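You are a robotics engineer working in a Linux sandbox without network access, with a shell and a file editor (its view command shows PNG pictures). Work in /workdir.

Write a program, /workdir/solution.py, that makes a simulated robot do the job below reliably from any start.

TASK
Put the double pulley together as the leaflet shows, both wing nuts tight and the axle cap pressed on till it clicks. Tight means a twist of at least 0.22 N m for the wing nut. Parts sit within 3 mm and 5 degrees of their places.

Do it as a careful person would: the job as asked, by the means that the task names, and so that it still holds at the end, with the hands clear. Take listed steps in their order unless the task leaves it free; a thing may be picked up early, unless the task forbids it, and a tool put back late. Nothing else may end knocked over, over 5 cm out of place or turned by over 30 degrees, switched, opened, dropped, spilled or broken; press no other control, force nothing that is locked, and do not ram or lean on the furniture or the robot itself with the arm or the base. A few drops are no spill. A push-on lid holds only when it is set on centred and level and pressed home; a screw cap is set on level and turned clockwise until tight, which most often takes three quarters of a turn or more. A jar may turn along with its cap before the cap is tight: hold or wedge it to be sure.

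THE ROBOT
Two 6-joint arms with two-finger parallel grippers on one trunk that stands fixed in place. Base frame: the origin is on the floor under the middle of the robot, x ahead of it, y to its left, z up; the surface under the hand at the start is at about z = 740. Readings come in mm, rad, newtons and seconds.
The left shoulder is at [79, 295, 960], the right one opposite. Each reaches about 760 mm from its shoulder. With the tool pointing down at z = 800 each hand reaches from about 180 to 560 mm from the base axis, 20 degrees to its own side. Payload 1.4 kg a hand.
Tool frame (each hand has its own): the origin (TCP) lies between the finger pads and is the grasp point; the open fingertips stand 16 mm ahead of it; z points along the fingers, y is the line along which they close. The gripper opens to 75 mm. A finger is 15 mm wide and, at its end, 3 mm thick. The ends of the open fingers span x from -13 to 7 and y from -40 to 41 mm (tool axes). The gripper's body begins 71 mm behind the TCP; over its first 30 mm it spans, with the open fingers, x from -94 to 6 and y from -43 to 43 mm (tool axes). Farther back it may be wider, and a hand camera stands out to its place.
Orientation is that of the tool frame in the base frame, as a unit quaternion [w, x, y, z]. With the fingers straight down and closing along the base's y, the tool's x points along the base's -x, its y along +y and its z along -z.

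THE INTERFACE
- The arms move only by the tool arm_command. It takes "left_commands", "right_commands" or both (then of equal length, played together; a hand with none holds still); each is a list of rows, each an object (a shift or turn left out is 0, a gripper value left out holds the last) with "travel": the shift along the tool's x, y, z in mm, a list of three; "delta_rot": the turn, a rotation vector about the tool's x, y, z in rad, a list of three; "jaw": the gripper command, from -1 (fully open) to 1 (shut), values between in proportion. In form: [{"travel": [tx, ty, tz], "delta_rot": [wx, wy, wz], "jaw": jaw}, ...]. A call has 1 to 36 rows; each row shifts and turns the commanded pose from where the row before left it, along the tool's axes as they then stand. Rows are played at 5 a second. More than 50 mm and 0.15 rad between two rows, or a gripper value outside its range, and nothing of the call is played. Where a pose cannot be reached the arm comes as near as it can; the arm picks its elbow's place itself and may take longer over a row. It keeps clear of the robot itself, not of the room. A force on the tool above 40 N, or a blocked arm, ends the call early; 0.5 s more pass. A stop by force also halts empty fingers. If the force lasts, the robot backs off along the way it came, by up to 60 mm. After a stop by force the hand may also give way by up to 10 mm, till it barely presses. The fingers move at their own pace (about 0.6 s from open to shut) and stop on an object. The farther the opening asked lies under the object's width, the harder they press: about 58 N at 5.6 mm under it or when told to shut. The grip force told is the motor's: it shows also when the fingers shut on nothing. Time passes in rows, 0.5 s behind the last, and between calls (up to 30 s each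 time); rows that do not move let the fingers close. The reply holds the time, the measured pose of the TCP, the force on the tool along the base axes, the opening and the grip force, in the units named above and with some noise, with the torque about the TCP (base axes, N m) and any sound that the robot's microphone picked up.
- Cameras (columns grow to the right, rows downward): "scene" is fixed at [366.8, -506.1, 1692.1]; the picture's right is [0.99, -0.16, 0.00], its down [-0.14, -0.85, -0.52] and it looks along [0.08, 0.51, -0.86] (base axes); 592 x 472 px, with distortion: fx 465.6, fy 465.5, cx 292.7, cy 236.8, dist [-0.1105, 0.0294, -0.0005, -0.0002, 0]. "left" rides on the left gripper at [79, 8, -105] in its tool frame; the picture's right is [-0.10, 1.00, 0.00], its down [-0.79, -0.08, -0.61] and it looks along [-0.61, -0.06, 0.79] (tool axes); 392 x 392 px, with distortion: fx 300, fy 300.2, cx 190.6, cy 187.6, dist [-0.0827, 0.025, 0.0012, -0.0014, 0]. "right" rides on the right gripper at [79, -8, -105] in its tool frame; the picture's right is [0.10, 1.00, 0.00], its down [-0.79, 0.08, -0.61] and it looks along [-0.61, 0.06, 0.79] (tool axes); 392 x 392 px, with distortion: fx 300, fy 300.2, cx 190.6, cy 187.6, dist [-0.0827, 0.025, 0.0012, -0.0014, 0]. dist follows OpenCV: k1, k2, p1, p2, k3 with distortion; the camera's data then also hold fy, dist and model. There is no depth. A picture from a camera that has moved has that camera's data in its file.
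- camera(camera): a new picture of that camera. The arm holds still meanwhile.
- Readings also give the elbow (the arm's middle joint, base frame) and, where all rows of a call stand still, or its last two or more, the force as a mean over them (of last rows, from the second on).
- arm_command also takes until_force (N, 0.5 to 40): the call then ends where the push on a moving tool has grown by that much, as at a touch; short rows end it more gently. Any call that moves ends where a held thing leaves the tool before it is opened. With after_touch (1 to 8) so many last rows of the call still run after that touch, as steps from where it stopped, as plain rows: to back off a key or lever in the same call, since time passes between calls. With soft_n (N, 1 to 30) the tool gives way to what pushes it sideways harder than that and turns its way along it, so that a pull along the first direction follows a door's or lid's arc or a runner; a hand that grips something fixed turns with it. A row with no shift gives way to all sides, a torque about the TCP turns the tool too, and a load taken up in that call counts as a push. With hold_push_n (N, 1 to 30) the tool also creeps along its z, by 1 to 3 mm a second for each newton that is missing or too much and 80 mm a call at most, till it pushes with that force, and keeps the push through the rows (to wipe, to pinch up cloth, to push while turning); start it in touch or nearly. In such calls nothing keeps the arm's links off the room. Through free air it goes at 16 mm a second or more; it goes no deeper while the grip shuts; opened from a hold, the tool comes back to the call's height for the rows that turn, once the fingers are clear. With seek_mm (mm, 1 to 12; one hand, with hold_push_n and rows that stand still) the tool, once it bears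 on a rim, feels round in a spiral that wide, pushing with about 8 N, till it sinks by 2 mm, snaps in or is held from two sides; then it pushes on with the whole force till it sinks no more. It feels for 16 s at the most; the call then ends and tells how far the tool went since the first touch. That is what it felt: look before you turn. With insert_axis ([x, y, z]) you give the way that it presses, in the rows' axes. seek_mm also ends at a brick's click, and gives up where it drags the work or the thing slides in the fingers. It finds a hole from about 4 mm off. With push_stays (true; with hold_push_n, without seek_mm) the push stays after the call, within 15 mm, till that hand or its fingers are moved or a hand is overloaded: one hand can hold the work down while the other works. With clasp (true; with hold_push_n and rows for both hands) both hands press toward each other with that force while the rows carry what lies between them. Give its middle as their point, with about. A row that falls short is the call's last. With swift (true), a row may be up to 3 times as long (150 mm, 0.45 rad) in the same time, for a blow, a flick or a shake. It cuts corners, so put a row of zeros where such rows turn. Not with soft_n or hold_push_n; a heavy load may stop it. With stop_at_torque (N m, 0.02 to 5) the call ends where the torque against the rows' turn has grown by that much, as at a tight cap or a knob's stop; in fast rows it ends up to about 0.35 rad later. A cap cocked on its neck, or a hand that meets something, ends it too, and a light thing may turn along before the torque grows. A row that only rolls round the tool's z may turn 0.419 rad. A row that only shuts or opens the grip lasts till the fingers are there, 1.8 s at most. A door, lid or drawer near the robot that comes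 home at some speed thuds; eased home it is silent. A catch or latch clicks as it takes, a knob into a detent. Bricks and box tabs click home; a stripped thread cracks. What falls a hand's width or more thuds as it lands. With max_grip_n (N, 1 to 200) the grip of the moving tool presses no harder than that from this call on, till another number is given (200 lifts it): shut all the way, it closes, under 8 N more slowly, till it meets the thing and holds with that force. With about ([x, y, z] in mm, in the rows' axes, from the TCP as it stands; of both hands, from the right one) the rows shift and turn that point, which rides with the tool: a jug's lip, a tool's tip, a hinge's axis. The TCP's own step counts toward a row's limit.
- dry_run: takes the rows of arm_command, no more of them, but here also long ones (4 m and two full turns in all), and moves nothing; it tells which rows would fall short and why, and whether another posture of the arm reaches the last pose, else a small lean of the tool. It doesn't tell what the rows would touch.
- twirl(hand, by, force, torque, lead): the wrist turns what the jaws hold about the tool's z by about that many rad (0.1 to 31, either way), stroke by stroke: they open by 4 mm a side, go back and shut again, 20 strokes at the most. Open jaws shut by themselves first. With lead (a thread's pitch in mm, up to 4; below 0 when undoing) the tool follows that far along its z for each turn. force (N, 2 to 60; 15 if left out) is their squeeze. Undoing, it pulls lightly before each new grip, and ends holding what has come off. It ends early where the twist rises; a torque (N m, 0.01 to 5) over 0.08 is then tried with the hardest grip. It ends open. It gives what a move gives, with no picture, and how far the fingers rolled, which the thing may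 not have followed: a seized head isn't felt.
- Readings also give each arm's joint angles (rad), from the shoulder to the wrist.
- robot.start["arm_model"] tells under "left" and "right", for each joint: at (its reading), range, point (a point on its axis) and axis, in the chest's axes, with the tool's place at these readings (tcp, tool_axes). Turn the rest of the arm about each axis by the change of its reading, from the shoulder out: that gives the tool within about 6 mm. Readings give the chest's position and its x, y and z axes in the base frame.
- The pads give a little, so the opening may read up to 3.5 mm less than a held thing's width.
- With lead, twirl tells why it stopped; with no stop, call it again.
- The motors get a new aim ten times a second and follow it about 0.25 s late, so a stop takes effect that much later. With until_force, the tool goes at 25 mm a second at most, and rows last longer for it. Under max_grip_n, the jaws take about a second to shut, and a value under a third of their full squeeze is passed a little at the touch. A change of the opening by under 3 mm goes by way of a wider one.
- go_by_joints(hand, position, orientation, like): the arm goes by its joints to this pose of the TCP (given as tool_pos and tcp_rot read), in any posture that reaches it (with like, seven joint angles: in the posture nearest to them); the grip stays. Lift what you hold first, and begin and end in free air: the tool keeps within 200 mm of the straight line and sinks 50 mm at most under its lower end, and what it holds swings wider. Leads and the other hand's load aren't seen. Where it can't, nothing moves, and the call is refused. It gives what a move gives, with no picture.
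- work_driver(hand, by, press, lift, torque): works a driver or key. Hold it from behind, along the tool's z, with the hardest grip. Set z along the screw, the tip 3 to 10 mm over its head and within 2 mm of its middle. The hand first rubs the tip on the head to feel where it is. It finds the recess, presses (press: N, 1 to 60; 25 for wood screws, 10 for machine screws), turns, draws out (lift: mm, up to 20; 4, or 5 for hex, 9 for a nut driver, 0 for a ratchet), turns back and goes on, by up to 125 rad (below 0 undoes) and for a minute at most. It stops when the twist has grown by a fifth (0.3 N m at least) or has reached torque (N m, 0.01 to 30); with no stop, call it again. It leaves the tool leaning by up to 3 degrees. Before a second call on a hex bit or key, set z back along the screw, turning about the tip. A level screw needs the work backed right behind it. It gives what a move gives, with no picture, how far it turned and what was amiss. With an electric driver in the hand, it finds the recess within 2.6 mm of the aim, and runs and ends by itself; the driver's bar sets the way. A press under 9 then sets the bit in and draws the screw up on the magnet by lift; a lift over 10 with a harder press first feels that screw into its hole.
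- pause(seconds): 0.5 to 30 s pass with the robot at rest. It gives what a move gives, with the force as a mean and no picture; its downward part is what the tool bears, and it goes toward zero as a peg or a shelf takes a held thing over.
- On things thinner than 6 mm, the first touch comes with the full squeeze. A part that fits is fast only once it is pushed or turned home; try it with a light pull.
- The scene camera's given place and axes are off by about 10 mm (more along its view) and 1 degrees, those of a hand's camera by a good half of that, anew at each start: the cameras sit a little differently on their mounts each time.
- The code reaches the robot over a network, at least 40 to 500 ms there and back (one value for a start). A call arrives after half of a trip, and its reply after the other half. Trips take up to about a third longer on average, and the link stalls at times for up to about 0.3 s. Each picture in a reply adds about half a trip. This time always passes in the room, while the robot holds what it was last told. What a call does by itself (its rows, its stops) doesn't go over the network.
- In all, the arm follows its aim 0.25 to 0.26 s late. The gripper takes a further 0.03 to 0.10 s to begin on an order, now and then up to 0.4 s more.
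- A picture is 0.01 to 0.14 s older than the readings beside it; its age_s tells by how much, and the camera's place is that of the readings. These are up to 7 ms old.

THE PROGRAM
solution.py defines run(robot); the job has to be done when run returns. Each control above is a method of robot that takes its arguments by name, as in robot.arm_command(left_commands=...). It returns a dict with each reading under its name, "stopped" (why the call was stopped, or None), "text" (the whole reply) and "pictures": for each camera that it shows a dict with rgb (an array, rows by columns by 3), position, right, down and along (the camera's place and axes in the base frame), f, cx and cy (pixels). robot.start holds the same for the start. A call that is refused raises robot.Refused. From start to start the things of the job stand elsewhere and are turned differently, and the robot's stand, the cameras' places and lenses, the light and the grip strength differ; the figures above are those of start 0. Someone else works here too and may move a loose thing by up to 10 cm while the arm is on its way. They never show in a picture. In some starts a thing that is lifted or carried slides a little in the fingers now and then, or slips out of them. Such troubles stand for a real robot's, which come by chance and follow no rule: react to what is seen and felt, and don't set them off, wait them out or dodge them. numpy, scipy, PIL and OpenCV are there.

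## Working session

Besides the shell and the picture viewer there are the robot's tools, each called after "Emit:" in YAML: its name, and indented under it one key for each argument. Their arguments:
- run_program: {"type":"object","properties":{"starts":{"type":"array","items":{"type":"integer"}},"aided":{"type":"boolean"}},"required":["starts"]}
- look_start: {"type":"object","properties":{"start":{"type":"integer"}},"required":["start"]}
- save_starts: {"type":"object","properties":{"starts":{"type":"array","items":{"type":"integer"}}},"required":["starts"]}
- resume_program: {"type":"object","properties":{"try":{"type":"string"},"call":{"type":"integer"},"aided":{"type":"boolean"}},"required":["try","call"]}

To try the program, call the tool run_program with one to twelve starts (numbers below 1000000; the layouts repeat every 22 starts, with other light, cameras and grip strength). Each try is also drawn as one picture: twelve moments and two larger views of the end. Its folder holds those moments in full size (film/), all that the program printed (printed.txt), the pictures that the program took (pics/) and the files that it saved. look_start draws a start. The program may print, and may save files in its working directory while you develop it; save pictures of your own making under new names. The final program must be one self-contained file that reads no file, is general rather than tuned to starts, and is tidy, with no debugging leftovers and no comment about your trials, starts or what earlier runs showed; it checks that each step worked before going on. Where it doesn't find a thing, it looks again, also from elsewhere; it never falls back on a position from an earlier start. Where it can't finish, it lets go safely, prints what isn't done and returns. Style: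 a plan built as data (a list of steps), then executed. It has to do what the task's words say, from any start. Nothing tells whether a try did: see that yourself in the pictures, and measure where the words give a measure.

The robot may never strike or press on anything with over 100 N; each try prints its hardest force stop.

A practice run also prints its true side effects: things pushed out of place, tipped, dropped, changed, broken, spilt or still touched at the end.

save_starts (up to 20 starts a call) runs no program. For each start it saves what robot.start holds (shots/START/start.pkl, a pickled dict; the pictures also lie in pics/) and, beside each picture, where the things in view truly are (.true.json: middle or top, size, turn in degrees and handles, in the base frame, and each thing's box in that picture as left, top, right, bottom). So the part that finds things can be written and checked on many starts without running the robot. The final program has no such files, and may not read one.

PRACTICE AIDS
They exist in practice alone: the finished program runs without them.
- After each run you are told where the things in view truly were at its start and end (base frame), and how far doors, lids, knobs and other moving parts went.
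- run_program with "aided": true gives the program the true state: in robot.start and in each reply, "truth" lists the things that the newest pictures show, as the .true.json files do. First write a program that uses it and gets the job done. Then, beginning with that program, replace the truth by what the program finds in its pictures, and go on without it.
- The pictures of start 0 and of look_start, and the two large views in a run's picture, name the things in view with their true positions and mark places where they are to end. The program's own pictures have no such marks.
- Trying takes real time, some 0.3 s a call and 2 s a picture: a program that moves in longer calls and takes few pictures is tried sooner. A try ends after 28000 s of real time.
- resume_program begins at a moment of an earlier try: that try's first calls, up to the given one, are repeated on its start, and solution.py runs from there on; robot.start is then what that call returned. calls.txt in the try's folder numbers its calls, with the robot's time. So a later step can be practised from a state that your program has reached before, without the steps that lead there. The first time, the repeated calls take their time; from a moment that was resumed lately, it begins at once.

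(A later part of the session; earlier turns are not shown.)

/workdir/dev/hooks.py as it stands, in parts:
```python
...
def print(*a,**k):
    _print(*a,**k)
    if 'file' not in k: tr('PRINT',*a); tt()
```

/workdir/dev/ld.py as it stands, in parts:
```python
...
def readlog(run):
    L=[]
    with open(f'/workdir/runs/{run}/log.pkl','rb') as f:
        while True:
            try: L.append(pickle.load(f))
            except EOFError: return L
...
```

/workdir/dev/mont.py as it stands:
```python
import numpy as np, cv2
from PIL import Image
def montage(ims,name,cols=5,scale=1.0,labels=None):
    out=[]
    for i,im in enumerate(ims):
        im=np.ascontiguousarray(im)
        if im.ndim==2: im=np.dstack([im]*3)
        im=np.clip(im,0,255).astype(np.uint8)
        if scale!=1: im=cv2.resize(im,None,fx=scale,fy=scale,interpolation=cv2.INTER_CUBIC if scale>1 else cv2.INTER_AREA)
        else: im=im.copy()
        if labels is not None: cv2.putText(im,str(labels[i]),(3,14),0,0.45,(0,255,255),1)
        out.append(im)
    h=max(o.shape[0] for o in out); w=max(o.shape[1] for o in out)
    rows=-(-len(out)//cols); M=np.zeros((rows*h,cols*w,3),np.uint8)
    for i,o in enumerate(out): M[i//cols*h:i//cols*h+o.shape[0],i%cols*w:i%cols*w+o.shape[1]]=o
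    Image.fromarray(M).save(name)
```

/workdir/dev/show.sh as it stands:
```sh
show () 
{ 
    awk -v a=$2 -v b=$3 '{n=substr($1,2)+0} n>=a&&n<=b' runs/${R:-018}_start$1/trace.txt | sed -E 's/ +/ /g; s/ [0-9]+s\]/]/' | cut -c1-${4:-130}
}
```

View /workdir/tmp/a.png

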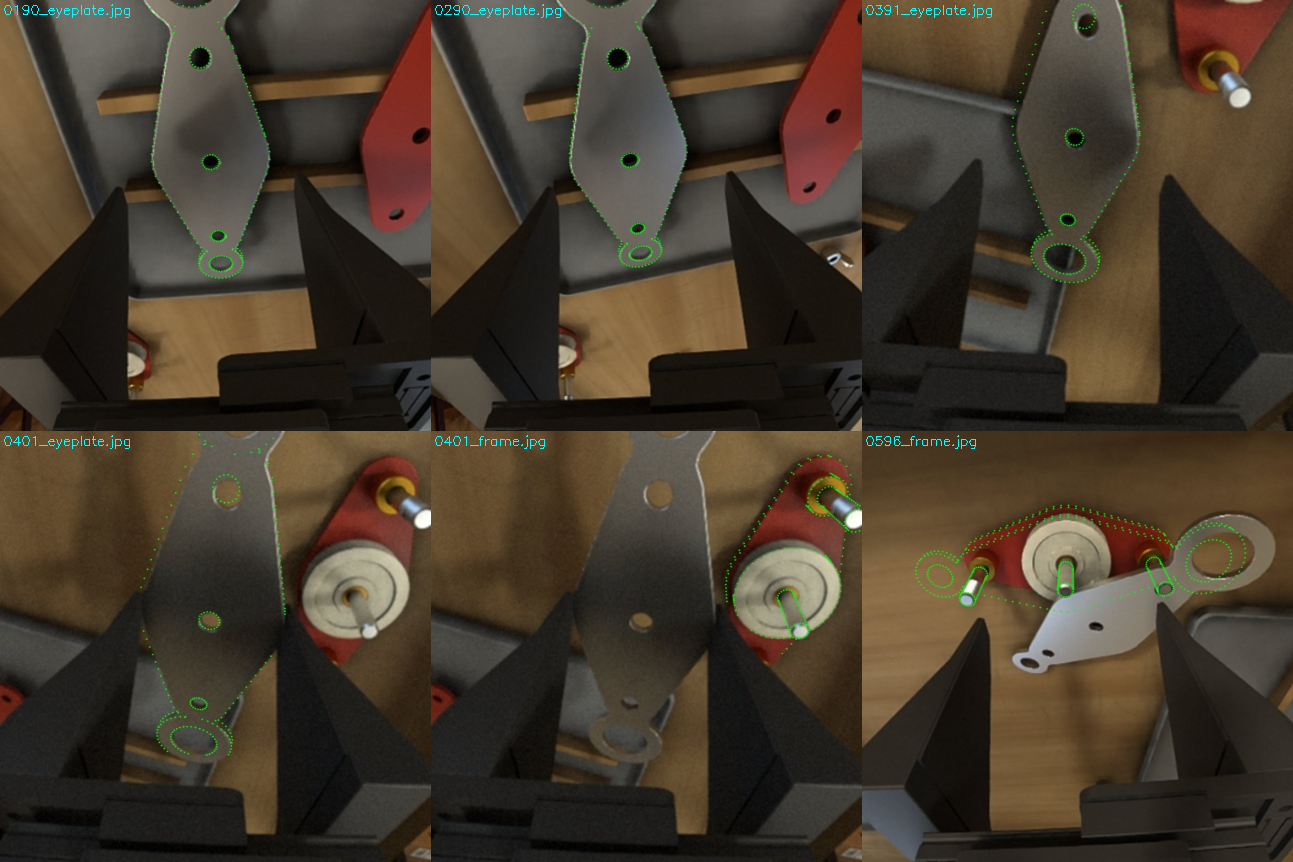

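```bash
cd /workdir; export R=019; . dev/show.sh; show 34 91 101 170 | grep -v "TRUTH\|SURVEY"; grep "SURVEY" runs/019_start34/trace.txt | cut -c1-90; echo; show 26 540 560 150 | grep -v "TRUTH\|SURVEY"; echo;  show 26 838 847 150 | grep -v "TRUTH\|SURVEY"; grep SURVEY runs/019_start26/trace.txt | cut -c1-30 ; grep SURVEY runs/019_start26/trace.txt | grep -o "cap [^;]*;" | tr '\n' ' '
```

```text
[91] r fly 20 [ 250.82 -488.44 922.54] h-45.0 lag [-0.08 2.45 2.5 ] F [0.5 0.9 0.5] Mz -0.02 w 75.1 
[92] l fly 25 [409.28 92.1 816.03] h-30.8 lag [0.77 0.94 4.03] F [ 0.5 0.4 -0.1] Mz 0.03 w 26.2 
[93] fit frame [408.86 89.11 740. ] -125.3 d [ 0.36 -2.13 0. ] -0.5 s=0.46 
[94] l steer 4 [408.65 89. 795.32] h-31.4 lag [0.46 0.7 3.35] F [-0.1 -0.3 0.4] Mz 0.02 w 26.2 
[95] l steer 2 [408.51 89.47 786.77] h-31.5 lag [0.11 1.07 3.11] F [ 0.7 -1.2 -0.4] Mz -0.02 w 26.2 
[96] l steer 2 [408.4 89.05 781.69] h-31.6 lag [-0.38 1.01 2.76] F [-0.6 -0.6 -0.3] Mz 0.01 w 26.2 
[97] l steer 2 [408.59 89.38 779.9 ] h-31.5 lag [-0.68 1.28 2.62] F [-0.9 1.3 -0.3] Mz 0.0 w 26.2 
[98] l pick_up 2 [408.94 89.1 778.16] h-31.5 lag [-0.28 0.98 0.92] F [0.2 0.9 0.5] Mz -0.03 w 7.0 
[98] put_down frame left held [ 0.07 0. 38.16] lean 0 cost 0.41
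[99] l rise 5 [406.87 89.81 841.26] h-31.5 lag [-2.06 0.6 -8.83] F [-1.5 1.4 -2.1] Mz 0.01 w 7.0 
[100] l fly 17 [342.22 32.13 848.14] h-11.1 lag [0. 0. 0.] F [-1.1 1.6 -0.6] Mz 0.02 w 0.0 stopped in row 10 (left hand): the held thing left the tool; the commanded pose
[100] PRINT Trying to stand the frame between the arms: it slipped out of the left hand.
[100] free_hands
[101] l relax 2 [342.41 32.04 848.22] h-11.1 lag [ 0.2 -0.1 0.1] F [0.4 0. 0.2] Mz -0.02 w 0.0 
[90 115s] SURVEY frame [409  91 740] -125 m0.48; eye plate [508 401 758] -114 m0.86; cheek
[191 278s] SURVEY frame [384  71 740] -117 m0.48; eye plate [510 401 758] -114 m0.80; chee
[591 800s] SURVEY frame [293   2 738] -90 m0.42; eye plate [275 399 740] -154 m0.75; cheek
[830 1105s] SURVEY frame [292  -2 738] -90 m0.44; eye plate [272 404 740] -154 m0.90; chee
[1068 1408s] SURVEY frame [293  -2 738] -90 m0.42; eye plate [272 404 740] -154 m0.86; che

[540] r twist 10 [287.87 -53.57 798.34] h-220.9 lag [ 2.28 -2.21 -3.03] F [ 0.4 0.6 -0.4] Mz -0.01 w 52.0 
[541] r twist 14 [282.56 -50.33 798.37] h-41.2 lag [-3.13 1.05 -3.08] F [0.9 0.6 0.3] Mz 0.04 w 14.0 
[542] r twist 10 [290.07 -55.5 798.26] h-221.4 lag [ 4.59 -4.22 -3.12] F [ 0.7 0.1 -0.4] Mz 0.01 w 52.0 
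[543] r twist 14 [281.67 -49.72 797.88] h-40.9 lag [-4.03 1.65 -3.58] F [-1.6 -1.5 0.2] Mz 0.08 w 14.0 
[544] r twist 10 [292.47 -60.05 796.29] h-222.1 lag [ 6.98 -8.81 -5.23] F [ 2.1 -1.2 0. ] Mz -0.09 w 52.0 
[545] r twist 14 [264.14 -58.36 798.88] h16.8 lag [0. 0. 0.] F [ 0.2 -0.1 0.9] Mz -0.02 w 10.2 stopped in row 11 (right hand): the torque grew by the 
[545] wring 0.8338575059479462 0.06
[546] r wring 2 [264.63 -58.17 798.87] h16.7 lag [0.5 0.2 0. ] F [-0.9 -1.5 0.5] Mz 0.02 w 10.1 
[547] r wring 2 [264.92 -56.75 798.72] h11.3 lag [1. 1.6 0. ] F [ 0.6 1.2 -0.3] Mz 0.06 w 10.0 
[548] r wring 2 [264.91 -55.38 798.68] h5.3 lag [1.2 2.9 0.1] F [0.8 0.5 0.8] Mz 0.04 w 10.0 
[549] r wring 2 [264.61 -53.33 798.69] h-0.4 lag [1.1 4.9 0.3] F [ 0.8 1.4 -0.4] Mz 0.06 w 9.9 
[550] r wring 2 [264.2 -51.49 798.45] h-6.6 lag [0.9 6.7 0.3] F [1. 1.8 0.1] Mz 0.08 w 9.9 
[551] r wring 2 [264.63 -49.72 798.35] h-12.2 lag [1.5 8.4 0.4] F [-2.1 2. 1.6] Mz 0.08 w 9.8 
[552] r wring 2 [264.94 -48.15 798.48] h-18.3 lag [2. 9.9 0.8] F [-0.8 1.6 -0.1] Mz 0.05 w 9.8 
[553] r wring 2 [265.66 -46.72 798.47] h-24.2 lag [ 2.9 11.3 1.1] F [-1.6 4.2 0.5] Mz 0.08 w 9.7 
[554] r wring 2 [266.3 -44.94 798.34] h-30.4 lag [ 3.7 13. 1.3] F [-0.1 2.6 -0.1] Mz 0.09 w 9.6 
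[555] r wring 2 [267.06 -43.38 798.72] h-35.8 lag [ 4.6 14.5 2. ] F [ 0.5 3.1 -0.2] Mz 0.16 w 9.5 
[556] r wring 2 [267.74 -42.38 798.5 ] h-42.3 lag [ 5.4 15.4 2.1] F [-0.6 3.3 0.6] Mz 0.09 w 9.3 
[557] r wring 2 [268.74 -41.13 798.35] h-48.3 lag [ 6.5 16.6 2.3] F [1.1 3.5 0. ] Mz 0.06 w 9.3 
[558] r wring 2 [270.07 -40.28 798.58] h-54.6 lag [ 7.9 17.4 2.9] F [0.4 3.2 0.2] Mz 0.07 w 9.3 
[559] r relax 3 [271.45 -38.71 798.71] h-54.5 lag [1.4 1.6 0.3] F [-1.3 2.5 1.4] Mz 0.01 w 9.1 
[559] PRINT Trying to tighten the first wing nut: the fingers did not close on the wing nut.
[559] free_hands
[560] l relax 2 [297.58 85.63 764.58] h-95.7 lag [-0.3 -1.8 1. ] F [ 1.1 -3.3 -0.9] Mz 0.07 w 41.0 

[838] fit cap [ 406.29 -154.64 744. ] 0.0 d [ 1.34 -0.08 0. ] 0.0 s=0.65 
[839] r steer 3 [ 406.53 -154.63 788.16] h23.1 lag [ 3.25 -0.75 4.68] F [ 0. -1.1 0. ] Mz 0.0 w 28.5 
[840] r steer 3 [ 405.41 -155.07 777.38] h22.8 lag [ 2.36 -1.18 4.52] F [-1.6 -0.8 0.8] Mz 0.01 w 28.5 
[841] r steer 2 [ 406.59 -154.24 771.41] h22.9 lag [ 2.66 -0.74 3.44] F [-0.6 -0.1 -0.6] Mz 0.01 w 28.5 
[842] r steer 2 [ 406.77 -154.24 770.59] h22.9 lag [ 3.15 -0.32 3.56] F [-0.1 -0.5 1.7] Mz 0.02 w 28.5 
[843] r pick_up 2 [ 406.77 -154.41 770.61] h22.8 lag [ 3.15 -0.52 3.56] F [ 0.8 0.2 -0.5] Mz 0.01 w 16.3 
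[843] put_down cap right held [ 0.56 0. 26.61] lean 0 cost 3.09
[844] r rise 6 [ 406.91 -155.15 845.75] h23.1 lag [ 0.13 -0.73 -4.27] F [ 0.7 -0.1 -0.8] Mz -0.05 w 16.3 
[845] r fly 7 [ 353.84 -179.79 794.12] h23.3 lag [3.36 0.06 2.62] F [-0.7 -0.2 0.9] Mz -0.02 w 0.0 
[846] r steer 4 [ 353.34 -180.19 793.42] h23.4 lag [0. 0. 0.] F [ 1.1 -0.5 -0.8] Mz 0.01 w 0.0 stopped in row 1 (right hand): the held thing left the 
[846] PRINT Trying to set the cap on the axle: it slipped out of the right hand.
[846] free_hands
[847] r relax 2 [ 353.44 -180.19 793.32] h23.4 lag [ 0.1 0. -0.1] F [ 0.6 0.1 -0.3] Mz -0.01 w 0.0 
[90 116s] SURVEY frame [425 10
[655 974s] SURVEY frame [290  
[836 1303s] SURVEY frame [287 
[939 1444s] SURVEY frame [289 
cap [ 381 -325  740] 0 m0.24; cap [ 381 -311  740] 0 m0.26; cap [ 399 -156  744] 0 m0.53; cap [508 314 744] 0 m0.18; cap [ 405 -155  744] 0 m0.49; cap [ 611 -583  740] 0 m0.31; cap [ 353 -180  740] 0 m0.61; 
```

```bash
cd /workdir; export R=019; . dev/show.sh; show 26 508 541 140 | grep -v "TRUTH\|SURVEY"; echo; show 15 600 640 140 | grep -v "TRUTH\|SURVEY" | grep -v "wring 2"
```

```text
[508] fit wing nut [293.8 48.91 796.33] -156.4 d [ 0.12 -0.17 0. ] 0.2 s=0.54 
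[508] fit frame [290.01 -0.47 740.8 ] 86.4 d [-0.62 -0.25 0.8 ] -0.2 s=0.58 
[509] l steer 2 [294.23 51.09 811.28] h22.6 lag [ 0.18 -1. 1.55] F [ 0.1 0.3 -0.1] Mz 0.01 w 14.8 
[510] fit wing nut [292.13 50.05 795.45] -156.8 d [ 0.01 -0.16 0. ] -0.4 s=0.55 
[510] fit frame [289.96 -0.6 741. ] 86.3 d [-0.05 -0.13 1. ] -0.1 s=0.57 
[511] l steer 2 [295.34 51.2 811.13] h23.4 lag [ 0.27 -0.19 1.4 ] F [ 0.8 -1.4 -1.6] Mz -0.05 w 14.8 
[512] l find_post 6 [294.81 50.4 805.33] h23.3 lag [-0.23 -1.09 5.72] F [-0.6 0.5 2.6] Mz -0.01 w 14.8 
[513] l start_nut 20 [293.24 48.21 805.04] h-126.2 lag [-1.81 -3.23 5.49] F [ 0.9 -0.8 4.1] Mz 0.0 w 14.8 
[514] l start_nut 2 [293.14 48.3 805.24] h-126.2 lag [-1.91 -3.13 1.69] F [ 0. -1. 1.1] Mz 0.03 w 14.8 
[515] l let_go 2 [293.44 49.42 805.16] h-126.3 lag [-1.61 -2.03 1.59] F [ 0.8 -1.2 -0.3] Mz 0.0 w 27.8 
[516] l let_go 4 [292.07 50.99 832.97] h-126.5 lag [-3.01 0.07 -2.61] F [-0.1 0.6 -0.1] Mz 0.0 w 27.8 
[517] fit frame [289.06 -0.37 741.3 ] 85.0 d [-0.9 0.24 1.3 ] -1.3 s=0.54 
[517] NUT (np.float64(45.0), 54)
[517] CHECKPOINT start a wing nut on the second post True real 1374
[517] STEP tighten the first wing nut
[518] l rise 2 [290.86 51.54 849.36] h-126.5 lag [-1.19 0.59 -0.64] F [0.7 0.7 0.1] Mz 0.01 w 27.8 
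[519] l fly 31 [248.36 491. 922.26] h44.8 lag [-2.55 0.08 2.27] F [ 0.9 -0.2 -0.1] Mz 0.0 w 74.7 
[520] r fly 26 [286.22 -51.62 829.42] h0.2 lag [ 1.58 -1.54 0.08] F [ 0.3 -0.4 0.4] Mz -0.03 w 51.5 
[521] fit frame [290.15 -1.37 741.5 ] 85.2 d [ 1.09 -1.01 1.5 ] 0.2 s=0.50 
[521] hold_ring 1
[522] l fly 29 [297.63 89.68 805.77] h-94.2 lag [-0.15 1.14 3. ] F [0.7 1.1 0.3] Mz 0.04 w 65.7 
[523] l steer 5 [296.87 88.44 772.98] h-95.3 lag [-1.04 1.01 1.17] F [-1.2 0.1 0.7] Mz 0.01 w 65.7 
[524] l steer 3 [297.98 87.32 763.6 ] h-95.0 lag [-0.83 -0.24 2. ] F [-0.2 -0.3 -0.1] Mz -0.02 w 65.7 
[525] l hold_ring 2 [297.88 87.42 763.6 ] h-95.0 lag [-0.93 -0.14 2. ] F [ 0.1 -0.6 0.5] Mz 0.0 w 41.0 
[526] fit frame [291.26 -1.7 741.3 ] 83.5 d [ 1.12 -0.32 1.3 ] -1.6 s=0.50 
[526] NUT (np.float64(47.0), 146)
[527] r run_down 26 [286.09 -52.68 822.8 ] h-214.3 lag [ 0.51 -1.31 -3.55] F [-0.3 -1.2 -0.1] Mz 0.03 w 51.5 
[528] r steer 4 [287.75 -50.36 804.95] h-214.4 lag [ 2.72 -0.35 0.2 ] F [ 0.3 -0.2 -0.2] Mz -0.01 w 51.5 
[529] r twist 14 [286.08 -52.11 803.29] h-41.3 lag [ 0.47 -0.85 1.82] F [ 0. -0.9 3. ] Mz 0.05 w 14.8 
[530] r twist 10 [287.98 -53.28 798.35] h-221.4 lag [ 2.39 -1.92 -3.02] F [0.5 0.5 0.5] Mz -0.01 w 51.8 
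[531] r twist 14 [284.22 -51.07 798.6 ] h-41.0 lag [-1.43 0.25 -2.88] F [-0.4 -0.6 0.1] Mz 0.04 w 14.8 
[532] r twist 10 [286.4 -53.3 798.14] h-221.1 lag [ 0.79 -1.91 -3.22] F [-1.2 -1.2 0.2] Mz -0.01 w 51.9 
[533] r twist 14 [283.45 -51.23 798.71] h-40.2 lag [-2.23 0.15 -2.78] F [ 0.4 -0.5 0.1] Mz 0.15 w 14.8 
[534] r twist 10 [288.53 -54.63 798.23] h-220.6 lag [ 2.98 -3.31 -3.15] F [0.5 0.5 0.3] Mz -0.06 w 51.8 
[535] r twist 14 [282.39 -50.1 798.48] h-40.9 lag [-3.33 1.25 -3.08] F [-1. 0.5 -0.2] Mz 0.08 w 14.8 
[536] r twist 10 [289.79 -55.51 798.26] h-221.4 lag [ 4.28 -4.21 -3.13] F [-0.2 -0.5 0.1] Mz 0.01 w 51.9 
[537] r twist 14 [281.98 -49.94 798.18] h-40.7 lag [-3.73 1.45 -3.28] F [-0.5 1.1 -0.1] Mz 0.05 w 14.8 
[538] r twist 10 [288.05 -53.46 798.13] h-221.0 lag [ 2.48 -2.11 -3.24] F [0.1 1.3 0.2] Mz 0.02 w 51.8 
[539] r twist 14 [281.58 -49.45 798.06] h-40.8 lag [-4.13 1.95 -3.38] F [-0.2 1.6 -0.3] Mz 0.06 w 14.0 
[540] r twist 10 [287.87 -53.57 798.34] h-220.9 lag [ 2.28 -2.21 -3.03] F [ 0.4 0.6 -0.4] Mz -0.01 w 52.0 
[541] r twist 14 [282.56 -50.33 798.37] h-41.2 lag [-3.13 1.05 -3.08] F [0.9 0.6 0.3] Mz 0.04 w 14.0 

[606] l relax 2 [296.31 43.88 797.89] h-54.3 lag [-0.7 0.1 0.1] F [0.3 1.3 1.2] Mz 0.03 w 14.1 
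[607] l tighten 2 [297.03 44.18 797.98] h-54.3 lag [0. 0.4 0.2] F [-0.8 0.1 -0.5] Mz 0.0 w 52.1 
[608] l tighten 4 [294.84 44.98 825.92] h-54.3 lag [-2.2 1.6 -3.9] F [-0.4 -0.4 -0.4] Mz 0.04 w 52.1 
[609] r relax 3 [262. -88.99 763.05] h75.4 lag [-2.1 -0.7 3.3] F [-0.1 -0.2 -4.2] Mz 0.09 w 27.1 
[610] r tighten 2 [264.61 -88.06 765.24] h75.4 lag [0.5 0.2 5.5] F [-1.1 0.8 -0.4] Mz 0.03 w 51.0 
[611] fit frame [284.96 -10.79 738.5 ] -105.1 d [-2.34 -1.19 -1.5 ] -0.5 s=0.56 
[611] NUT (np.float64(40.0), 147)
[612] l rise 3 [293.78 46.34 846.2 ] h-54.4 lag [-1.08 1.3 -3.76] F [-0.2 1.1 0.2] Mz -0.03 w 52.1 
[613] r rise 6 [267.18 -85.73 858.52] h75.4 lag [2.53 2.25 8.47] F [ 0.1 -1.5 -0.4] Mz -0.01 w 51.0 
[614] r fly 27 [ 251.25 -488.25 925.73] h-45.0 lag [0.37 2.62 5.83] F [0.5 0.2 0.9] Mz -0.02 w 75.0 
[614] CHECKPOINT tighten the first wing nut True real 2041
[614] STEP tighten the second wing nut
[615] l fly 24 [246.77 489.83 921.41] h45.2 lag [-4.18 -1.1 1.46] F [ 0.6 -0.3 -0.1] Mz -0.02 w 75.0 
[616] r fly 26 [276.29 -55.55 839.24] h-0.2 lag [ 4.38 3.44 12.72] F [-0.1 0. 1. ] Mz 0.03 w 52.1 
[617] fit frame [284.89 -10.54 738.9 ] -104.7 d [-0.07 0.25 -1.1 ] 0.3 s=0.50 
[617] hold_ring -1
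[618] l fly 30 [308.12 77.03 802.79] h-104.3 lag [0.4 0.85 1.99] F [-0.1 0.2 0. ] Mz -0.01 w 65.9 
[619] l steer 4 [305.99 76.63 772.42] h-104.7 lag [-1.3 1.26 1.56] F [-0.2 0.6 0.1] Mz 0.03 w 65.9 
[620] l steer 3 [307.48 76.19 760.85] h-104.8 lag [-1.54 1.24 1.58] F [-0.2 -0.5 0.6] Mz -0.04 w 65.9 
[621] l hold_ring 2 [307.42 76.27 760.53] h-104.8 lag [-1.64 1.34 1.28] F [-0.3 0.2 0.1] Mz -0.03 w 40.9 
[622] fit frame [285.57 -10.81 738.5 ] -105.3 d [ 0.68 -0.27 -1.5 ] -0.5 s=0.51 
[622] NUT (np.float64(45.0), 147)
[623] r run_down 26 [276.67 -56.42 832.66] h-213.9 lag [4.31 2.59 9.07] F [0.1 0.5 0. ] Mz -0.02 w 52.1 
[624] r steer 5 [274.03 -57.92 801.92] h-213.3 lag [ 5.95 3.72 12.45] F [-0.1 -0.6 -0.4] Mz 0.01 w 52.1 
[625] r twist 14 [272.27 -59.08 801.76] h-41.1 lag [-0.19 -0.06 3.22] F [ 0.2 0.5 -3.3] Mz 0.09 w 14.7 
[626] r twist 10 [277.35 -56.76 807.24] h-221.7 lag [4.98 2.23 8.67] F [ 0.3 1.6 -1.2] Mz -0.01 w 51.7 
[627] r twist 14 [271.67 -58.21 806.33] h-41.3 lag [-0.79 0.74 7.82] F [0.1 1. 0.4] Mz 0.03 w 14.7 
[628] r twist 10 [276.85 -56.65 807.73] h-221.8 lag [4.48 2.33 9.17] F [ 0.5 0.3 -1. ] Mz -0.02 w 51.7 
[629] r twist 14 [272.36 -58.51 806.95] h-41.3 lag [-0.09 0.44 8.42] F [-0.2 0.3 0. ] Mz 0.05 w 14.7 
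[630] r twist 10 [277.54 -57.25 808.64] h-221.8 lag [ 5.18 1.73 10.07] F [0.9 0.5 0.1] Mz -0.04 w 51.7 
[631] r twist 14 [271.95 -58. 807.62] h-41.2 lag [-0.49 0.94 9.12] F [ 0.6 1.4 -0.1] Mz 0.01 w 14.7 
[632] r twist 10 [276.85 -56.54 808.53] h-221.7 lag [4.48 2.43 9.97] F [ 0.6 -0.1 -0.3] Mz 0.02 w 51.7 
[633] r twist 14 [272.76 -58.71 807.45] h-41.1 lag [0.31 0.24 8.92] F [-0.5 0.6 0.1] Mz 0.01 w 14.7 
[634] r twist 10 [278.02 -56.86 808.75] h-221.6 lag [ 5.68 2.13 10.17] F [ 0.8 1.4 -0.7] Mz 0.0 w 51.7 
[635] r twist 14 [272.27 -58.2 807.85] h-41.1 lag [-0.19 0.74 9.32] F [-0.6 0.4 -0.3] Mz 0.02 w 14.5 
[636] r twist 10 [277.82 -57.57 808.55] h-221.8 lag [5.48 1.43 9.97] F [ 0. 1.1 -0.2] Mz 0.0 w 51.4 
[637] r twist 14 [271.36 -57.39 808.2 ] h-40.8 lag [-1.09 1.54 9.72] F [ 0.1 1.9 -0.1] Mz 0.05 w 13.7 
[638] r twist 10 [277.33 -56.86 808.66] h-221.7 lag [ 4.98 2.13 10.07] F [ 1.6 -0.4 0.3] Mz 0.01 w 51.7 
[639] r twist 14 [272.05 -58.99 808.94] h-41.1 lag [-0.39 -0.06 10.42] F [-1.5 0.7 0.5] Mz 0.01 w 1.7 
[639] PRINT Trying to tighten the second wing nut: the fingers did not close on the wing nut.
[639] free_hands
[640] l relax 2 [308.43 76.29 760.84] h-104.7 lag [1. 0. 0.3] F [ 1.2 -0.9 -0.7] Mz 0.11 w 40.9 
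```

```bash
cd /workdir; export R=019; . dev/show.sh; show 18 692 722 190 | grep -v "TRUTH\|SURVEY"; sed -n '722,724p' runs/019_start18/calls.txt | cut -c1-300
```

```text
[692] l twist 13 [302.44 45.62 797.3 ] h-135.9 lag [ 4.91 0.42 -1.17] F [1.2 0.4 0.4] Mz 0.01 w 13.9 
[693] l twist 10 [296.06 43.71 796.59] h44.5 lag [-1.41 -1.49 -1.9 ] F [ 0.9 -0.6 -0.7] Mz 0.02 w 52.1 
[694] l twist 14 [301.94 45.7 797.7 ] h-135.7 lag [ 4.41 0.52 -0.77] F [ 1.8 -0.3 -0.3] Mz 0.04 w 13.9 
[695] l twist 10 [296.4 43.3 797.19] h44.7 lag [-1.1 -1.89 -1.3 ] F [-0.2 -1.9 -0.6] Mz 0.05 w 52.1 
[696] l twist 14 [293.73 45.76 797.01] h-78.6 lag [0. 0. 0.] F [-2.7 4. 0.9] Mz -0.47 w 13.9 stopped in row 11 (left hand): the torque grew by the amount asked; the commanded pose is now the
[696] wring -0.8205953953862908 0.04
[697] l wring 2 [294.03 45.26 797.02] h-78.8 lag [ 0.3 -0.5 0. ] F [-2.2 1.8 -0.6] Mz -0.21 w 13.9 
[698] l wring 2 [293.68 44.43 797.57] h-83.3 lag [ 0. -1.4 0.6] F [-0.8 -1.3 0.1] Mz 0.05 w 13.9 
[699] l wring 2 [294.22 44.84 797.26] h-89.3 lag [ 0.6 -1.1 0.3] F [-0.1 -0.4 0.7] Mz 0.01 w 13.9 
[700] l wring 2 [294.08 44.85 797.23] h-94.9 lag [ 0.5 -1.2 0.3] F [ 0.6 -1.7 2.4] Mz 0.05 w 13.9 
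[701] l wring 2 [294.36 45. 797.25] h-98.2 lag [ 0.8 -1.1 0.3] F [ 1.8 -1.7 0.1] Mz 0.48 w 13.9 
[702] l relax 2 [294.37 45.29 797.15] h-97.5 lag [ 0. 0.3 -0.1] F [ 0.1 0.4 -1.3] Mz 0.0 w 13.9 
[703] l tighten 2 [307.04 45.72 798.53] h-95.1 lag [12.6 0.7 1.2] F [ 3.4 1.8 -1.1] Mz 0.28 w 51.8 
[704] l tighten 4 [299.61 43.69 828.63] h-96.6 lag [ 5.3 -0.9 -0.7] F [ 0. 0.1 -0.7] Mz 0.04 w 52.1 
[705] r relax 2 [252.17 -78.31 762.4 ] h66.6 lag [ 4.3 -3.1 0.7] F [ 1.8 1.7 -1.4] Mz 0.04 w 27.0 
[706] r tighten 2 [250.81 -77.91 762.6 ] h66.6 lag [ 2.9 -2.7 0.9] F [-0.6 0.2 -1.4] Mz -0.01 w 50.8 
[707] fit frame [275.8 -0.75 738.7 ] -106.4 d [-2.78 0.37 -1.3 ] 5.9 s=0.44 
[707] fit frame [275.27 -1.65 737.5 ] -106.7 d [ 0.01 0.41 -1. ] -0.0 s=0.57 WIDE
[707] NUT (np.float64(44.0), 102)
[708] l rise 3 [301.69 42.35 849.13] h-96.1 lag [ 2.03 -1.39 -0.91] F [-0.1 0.5 0.7] Mz 0.0 w 52.1 
[709] r rise 6 [250.7 -80.37 850.12] h65.4 lag [-0.14 -2.37 0.08] F [ 0.3 -0.3 -1.6] Mz 0.04 w 50.8 
[710] r fly 26 [ 240.95 -491.29 926.93] h-46.4 lag [-9.9 -0.52 6.95] F [1.2 0.7 0.2] Mz -0.03 w 75.0 
[710] CHECKPOINT tighten the first wing nut True real 2172
[710] STEP tighten the second wing nut
[711] l fly 26 [245.99 487.92 915. ] h45.6 lag [-5.01 -3.06 -4.98] F [0.3 0.3 0.2] Mz 0.03 w 75.0 
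[712] r fly 27 [265.88 -51.61 829.91] h-1.6 lag [ 5.08 -2.09 4.34] F [ 0.3 -0.6 0.6] Mz -0.02 w 51.8 
[713] fit frame [277.2 -1.36 739.5 ] -106.5 d [ 1.92 0.29 -0.5 ] 0.2 s=0.50 
[713] hold_ring -1
[714] l fly 31 [304.26 83.54 804.22] h-105.5 lag [ 1.64 -1.71 3.35] F [ 0. -0.9 0.4] Mz -0.01 w 66.0 
[715] l steer 5 [301.22 84.38 770.25] h-106.4 lag [ 0.08 -2.56 0.83] F [ 0.4 0.6 -0.5] Mz 0.02 w 66.0 
[716] l steer 2 [301.83 84.97 760.62] h-106.8 lag [-0.97 -2.75 0.68] F [ 0.3 -0.5 0. ] Mz -0.05 w 66.0 
[717] l hold_ring 2 [301.61 84.97 760.52] h-106.7 lag [-1.17 -2.75 0.58] F [0.9 0.2 0.2] Mz 0.0 w 41.2 
[718] fit frame [277.44 -1.39 740.2 ] -107.2 d [ 0.24 -0.03 0.2 ] -0.7 s=0.51 
[718] NUT (np.float64(47.0), 146)
[719] r run_down 26 [267.59 -51.98 826.42] h-216.3 lag [ 4.86 -2.76 1.16] F [ 0. 1.1 -0.7] Mz 0.0 w 51.8 
[720] r steer 4 [265.99 -48.96 811.17] h-215.0 lag [0. 0. 0.] F [-0.2 0.3 0.8] Mz 0.03 w 51.8 ["right hand out of reach, approached as far as the arm can: row 3 (row 3: the arm would meet th
[721] r twist 14 [264.49 -50.43 811.36] h-214.7 lag [0. 0. 0.] F [-0.9 0.3 1.8] Mz 0.01 w 14.6 ["right hand out of reach, approached as far as the arm can: row 2 (row 2: the arm would meet t
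[722] r twist 10 [264.38 -51.47 809.67] h-214.9 lag [0. 0. 0.] F [ 0. -0.1 1. ] Mz 0.08 w 51.8 stopped in row 2 (right hand): the arm was blocked (arm near the robot's body); the commanded p
[722] r twist 25 [264.38 -51.47 809.67] h-214.9 lag [0. 0. 0.] F [ 0. -0.1 1. ] Mz 0.08 w 51.8 stopped in row 2 (right hand): the arm was blocked (arm near the robot's body); the commanded p
[722] PRINT Trying to tighten the second wing nut: the right arm refused a move: row 2 steps farther than a row can; nothing moved.
[722] free_hands
722 1145.8 s arm_command
723 1146.9 s arm_command
724 1148.1 s arm_command
```

```bash
cd /workdir; cat > dev/txt.py <<'E'
exec(open('/workdir/dev/ld.py').read())
L=readlog(sys.argv[1])
for i in map(int,sys.argv[2:]):
    r=L[i][2]; print(i,L[i][0],{k:r.get(k) for k in ('left_tool_pos','right_tool_pos','left_force','right_force','left_moment','right_moment')}); print('    ',[l[:330] for l in r['text'].split('\n') if not any(l.startswith(k) for k in ('left_','right_','chest','time','truth'))][:3])
E
python dev/txt.py 019_start18 693 694 695 696 697 698 700 701 702 703 704 720 | cut -c1-420;  python dev/txt.py 019_start26 529 530 541 542 543 544 545 | cut -c1-420
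```

```text
693 arm_command {'left_tool_pos': [298.1, 43.7, 796.6], 'right_tool_pos': [251.0, -76.5, 763.4], 'left_force': [0.9, -0.6, -0.7], 'right_force': [0.4, -1.9, 0.9], 'left_moment': [-0.03, 0.0, 0.02], 'right_moment': [0.0, 0.04, -0.09]}
     ["left joints allow a turn about the tool's z of: [3.665, -0.524]"]
694 arm_command {'left_tool_pos': [305.9, 44.2, 800.2], 'right_tool_pos': [250.3, -75.8, 763.5], 'left_force': [1.8, -0.3, -0.3], 'right_force': [0.2, 0.1, -1.9], 'left_moment': [-0.12, 0.09, 0.04], 'right_moment': [0.05, 0.03, -0.05]}
     ["left joints allow a turn about the tool's z of: [0.524, -3.665]"]
695 arm_command {'left_tool_pos': [298.4, 43.3, 797.2], 'right_tool_pos': [254.4, -78.6, 763.1], 'left_force': [-0.2, -1.9, -0.6], 'right_force': [1.1, -1.2, 0.0], 'left_moment': [0.02, -0.01, 0.05], 'right_moment': [-0.01, 0.1, -0.11]}
     ["left joints allow a turn about the tool's z of: [3.665, -0.524]"]
696 arm_command {'left_tool_pos': [297.6, 45.1, 799.7], 'right_tool_pos': [255.3, -77.2, 764.2], 'left_force': [-2.7, 4.0, 0.9], 'right_force': [1.6, -0.9, -2.0], 'left_moment': [-0.68, -0.46, -0.47], 'right_moment': [0.62, 0.39, 0.09]}
     ["left joints allow a turn about the tool's z of: [1.571, -2.618]", 'stopped in row 11 (left hand): the torque grew by the amount asked; the commanded pose is now the measured one']
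697 arm_command {'left_tool_pos': [297.9, 44.6, 799.7], 'right_tool_pos': [255.0, -77.1, 764.1], 'left_force': [-2.2, 1.8, -0.6], 'right_force': [1.0, -1.0, -1.5], 'left_moment': [-0.42, -0.27, -0.21], 'right_moment': [0.47, 0.17, 0.02]}
     ["left joints allow a turn about the tool's z of: [1.571, -2.618]"]
698 arm_command {'left_tool_pos': [297.6, 43.7, 800.3], 'right_tool_pos': [255.0, -77.1, 764.1], 'left_force': [-0.8, -1.3, 0.1], 'right_force': [0.5, 0.3, -1.3], 'left_moment': [0.04, -0.1, 0.05], 'right_moment': [0.0, 0.03, -0.13]}
     ["left joints allow a turn about the tool's z of: [1.396, -2.793]"]
700 arm_command {'left_tool_pos': [298.1, 43.9, 800.0], 'right_tool_pos': [254.8, -77.0, 764.1], 'left_force': [0.6, -1.7, 2.4], 'right_force': [-0.1, -0.5, -1.3], 'left_moment': [0.19, -0.01, 0.05], 'right_moment': [0.07, 0.0, 0.0]}
     ["left joints allow a turn about the tool's z of: [1.222, -2.967]"]
701 arm_command {'left_tool_pos': [298.4, 44.0, 800.0], 'right_tool_pos': [254.4, -76.1, 764.1], 'left_force': [1.8, -1.7, 0.1], 'right_force': [-2.4, 1.0, -1.0], 'left_moment': [0.35, 0.41, 0.48], 'right_moment': [-0.13, -0.48, -0.25]}
     ["left joints allow a turn about the tool's z of: [1.047, -2.967]"]
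702 arm_command {'left_tool_pos': [298.4, 44.3, 799.9], 'right_tool_pos': [254.4, -76.1, 764.1], 'left_force': [0.1, 0.4, -1.3], 'right_force': [-0.9, 0.4, -0.8], 'left_moment': [0.17, -0.01, 0.0], 'right_moment': [0.08, -0.03, -0.03]}
     ["left joints allow a turn about the tool's z of: [1.222, -2.967]"]
703 arm_command {'left_tool_pos': [311.0, 44.7, 801.2], 'right_tool_pos': [252.7, -76.2, 763.6], 'left_force': [3.4, 1.8, -1.1], 'right_force': [-1.4, -0.8, -0.4], 'left_moment': [0.02, 0.18, 0.28], 'right_moment': [0.19, -0.37, -0.03]}
     ["left joints allow a turn about the tool's z of: [1.222, -2.967]"]
704 arm_command {'left_tool_pos': [303.7, 43.1, 831.3], 'right_tool_pos': [252.4, -75.9, 763.6], 'left_force': [0.0, 0.1, -0.7], 'right_force': [-0.6, 0.3, -2.1], 'left_moment': [-0.01, -0.01, 0.04], 'right_moment': [0.07, -0.05, 0.03]}
     ["left joints allow a turn about the tool's z of: [1.222, -2.967]"]
720 arm_command {'left_tool_pos': [305.2, 83.0, 757.7], 'right_tool_pos': [263.0, -50.7, 812.1], 'left_force': [-0.9, 0.2, 0.5], 'right_force': [-0.2, 0.3, 0.8], 'left_moment': [0.01, 0.01, -0.01], 'right_moment': [-0.01, 0.0, 0.03]}
     ["right hand out of reach, approached as far as the arm can: row 3 (row 3: the arm would meet the robot's body; short by 7.0 mm and 0.017 rad)", "right joints allow a turn about the tool's z of: [3.665, 0.0]"]
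529 arm_command {'left_tool_pos': [301.6, 83.7, 762.2], 'right_tool_pos': [283.2, -41.0, 804.9], 'left_force': [-0.2, -0.3, 0.2], 'right_force': [0.0, -0.9, 3.0], 'left_moment': [-0.01, 0.0, -0.03], 'right_moment': [0.12, 0.01, 0.05]}
     ["right joints allow a turn about the tool's z of: [0.524, -3.665]"]
530 arm_command {'left_tool_pos': [301.4, 83.7, 762.2], 'right_tool_pos': [281.0, -40.8, 801.0], 'left_force': [0.0, 0.6, 1.5], 'right_force': [0.5, 0.5, 0.5], 'left_moment': [0.03, 0.05, -0.06], 'right_moment': [0.01, -0.03, -0.01]}
     ["right joints allow a turn about the tool's z of: [3.665, -0.524]"]
541 arm_command {'left_tool_pos': [300.8, 83.7, 762.2], 'right_tool_pos': [279.6, -39.1, 800.0], 'left_force': [0.4, 0.7, 0.1], 'right_force': [0.9, 0.6, 0.3], 'left_moment': [-0.07, 0.01, -0.06], 'right_moment': [0.24, 0.16, 0.04]}
     ["right joints allow a turn about the tool's z of: [0.524, -3.665]"]
542 arm_command {'left_tool_pos': [300.9, 83.7, 762.2], 'right_tool_pos': [283.2, -43.1, 800.9], 'left_force': [-1.1, 1.3, 0.9], 'right_force': [0.7, 0.1, -0.4], 'left_moment': [0.0, 0.02, -0.02], 'right_moment': [-0.04, -0.05, 0.01]}
     ["right joints allow a turn about the tool's z of: [3.665, -0.524]"]
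543 arm_command {'left_tool_pos': [300.8, 83.7, 762.2], 'right_tool_pos': [278.7, -38.5, 799.5], 'left_force': [1.4, -0.2, 0.3], 'right_force': [-1.6, -1.5, 0.2], 'left_moment': [-0.08, 0.04, 0.03], 'right_moment': [0.22, 0.03, 0.08]}
     ["right joints allow a turn about the tool's z of: [0.524, -3.665]"]
544 arm_command {'left_tool_pos': [300.8, 83.8, 762.2], 'right_tool_pos': [285.6, -47.7, 798.8], 'left_force': [-0.5, 1.5, 1.6], 'right_force': [2.1, -1.2, 0.0], 'left_moment': [-0.02, -0.02, -0.15], 'right_moment': [0.0, 0.0, -0.09]}
     ["right joints allow a turn about the tool's z of: [3.665, -0.524]"]
545 arm_command {'left_tool_pos': [301.0, 83.0, 762.7], 'right_tool_pos': [259.2, -46.4, 798.5], 'left_force': [0.0, 0.2, -0.3], 'right_force': [0.2, -0.1, 0.9], 'left_moment': [-0.11, 0.03, -0.03], 'right_moment': [0.05, 0.06, -0.02]}
     ["right joints allow a turn about the tool's z of: [1.571, -2.793]", 'stopped in row 11 (right hand): the torque grew by the amount asked; the commanded pose is now the measured one']
```

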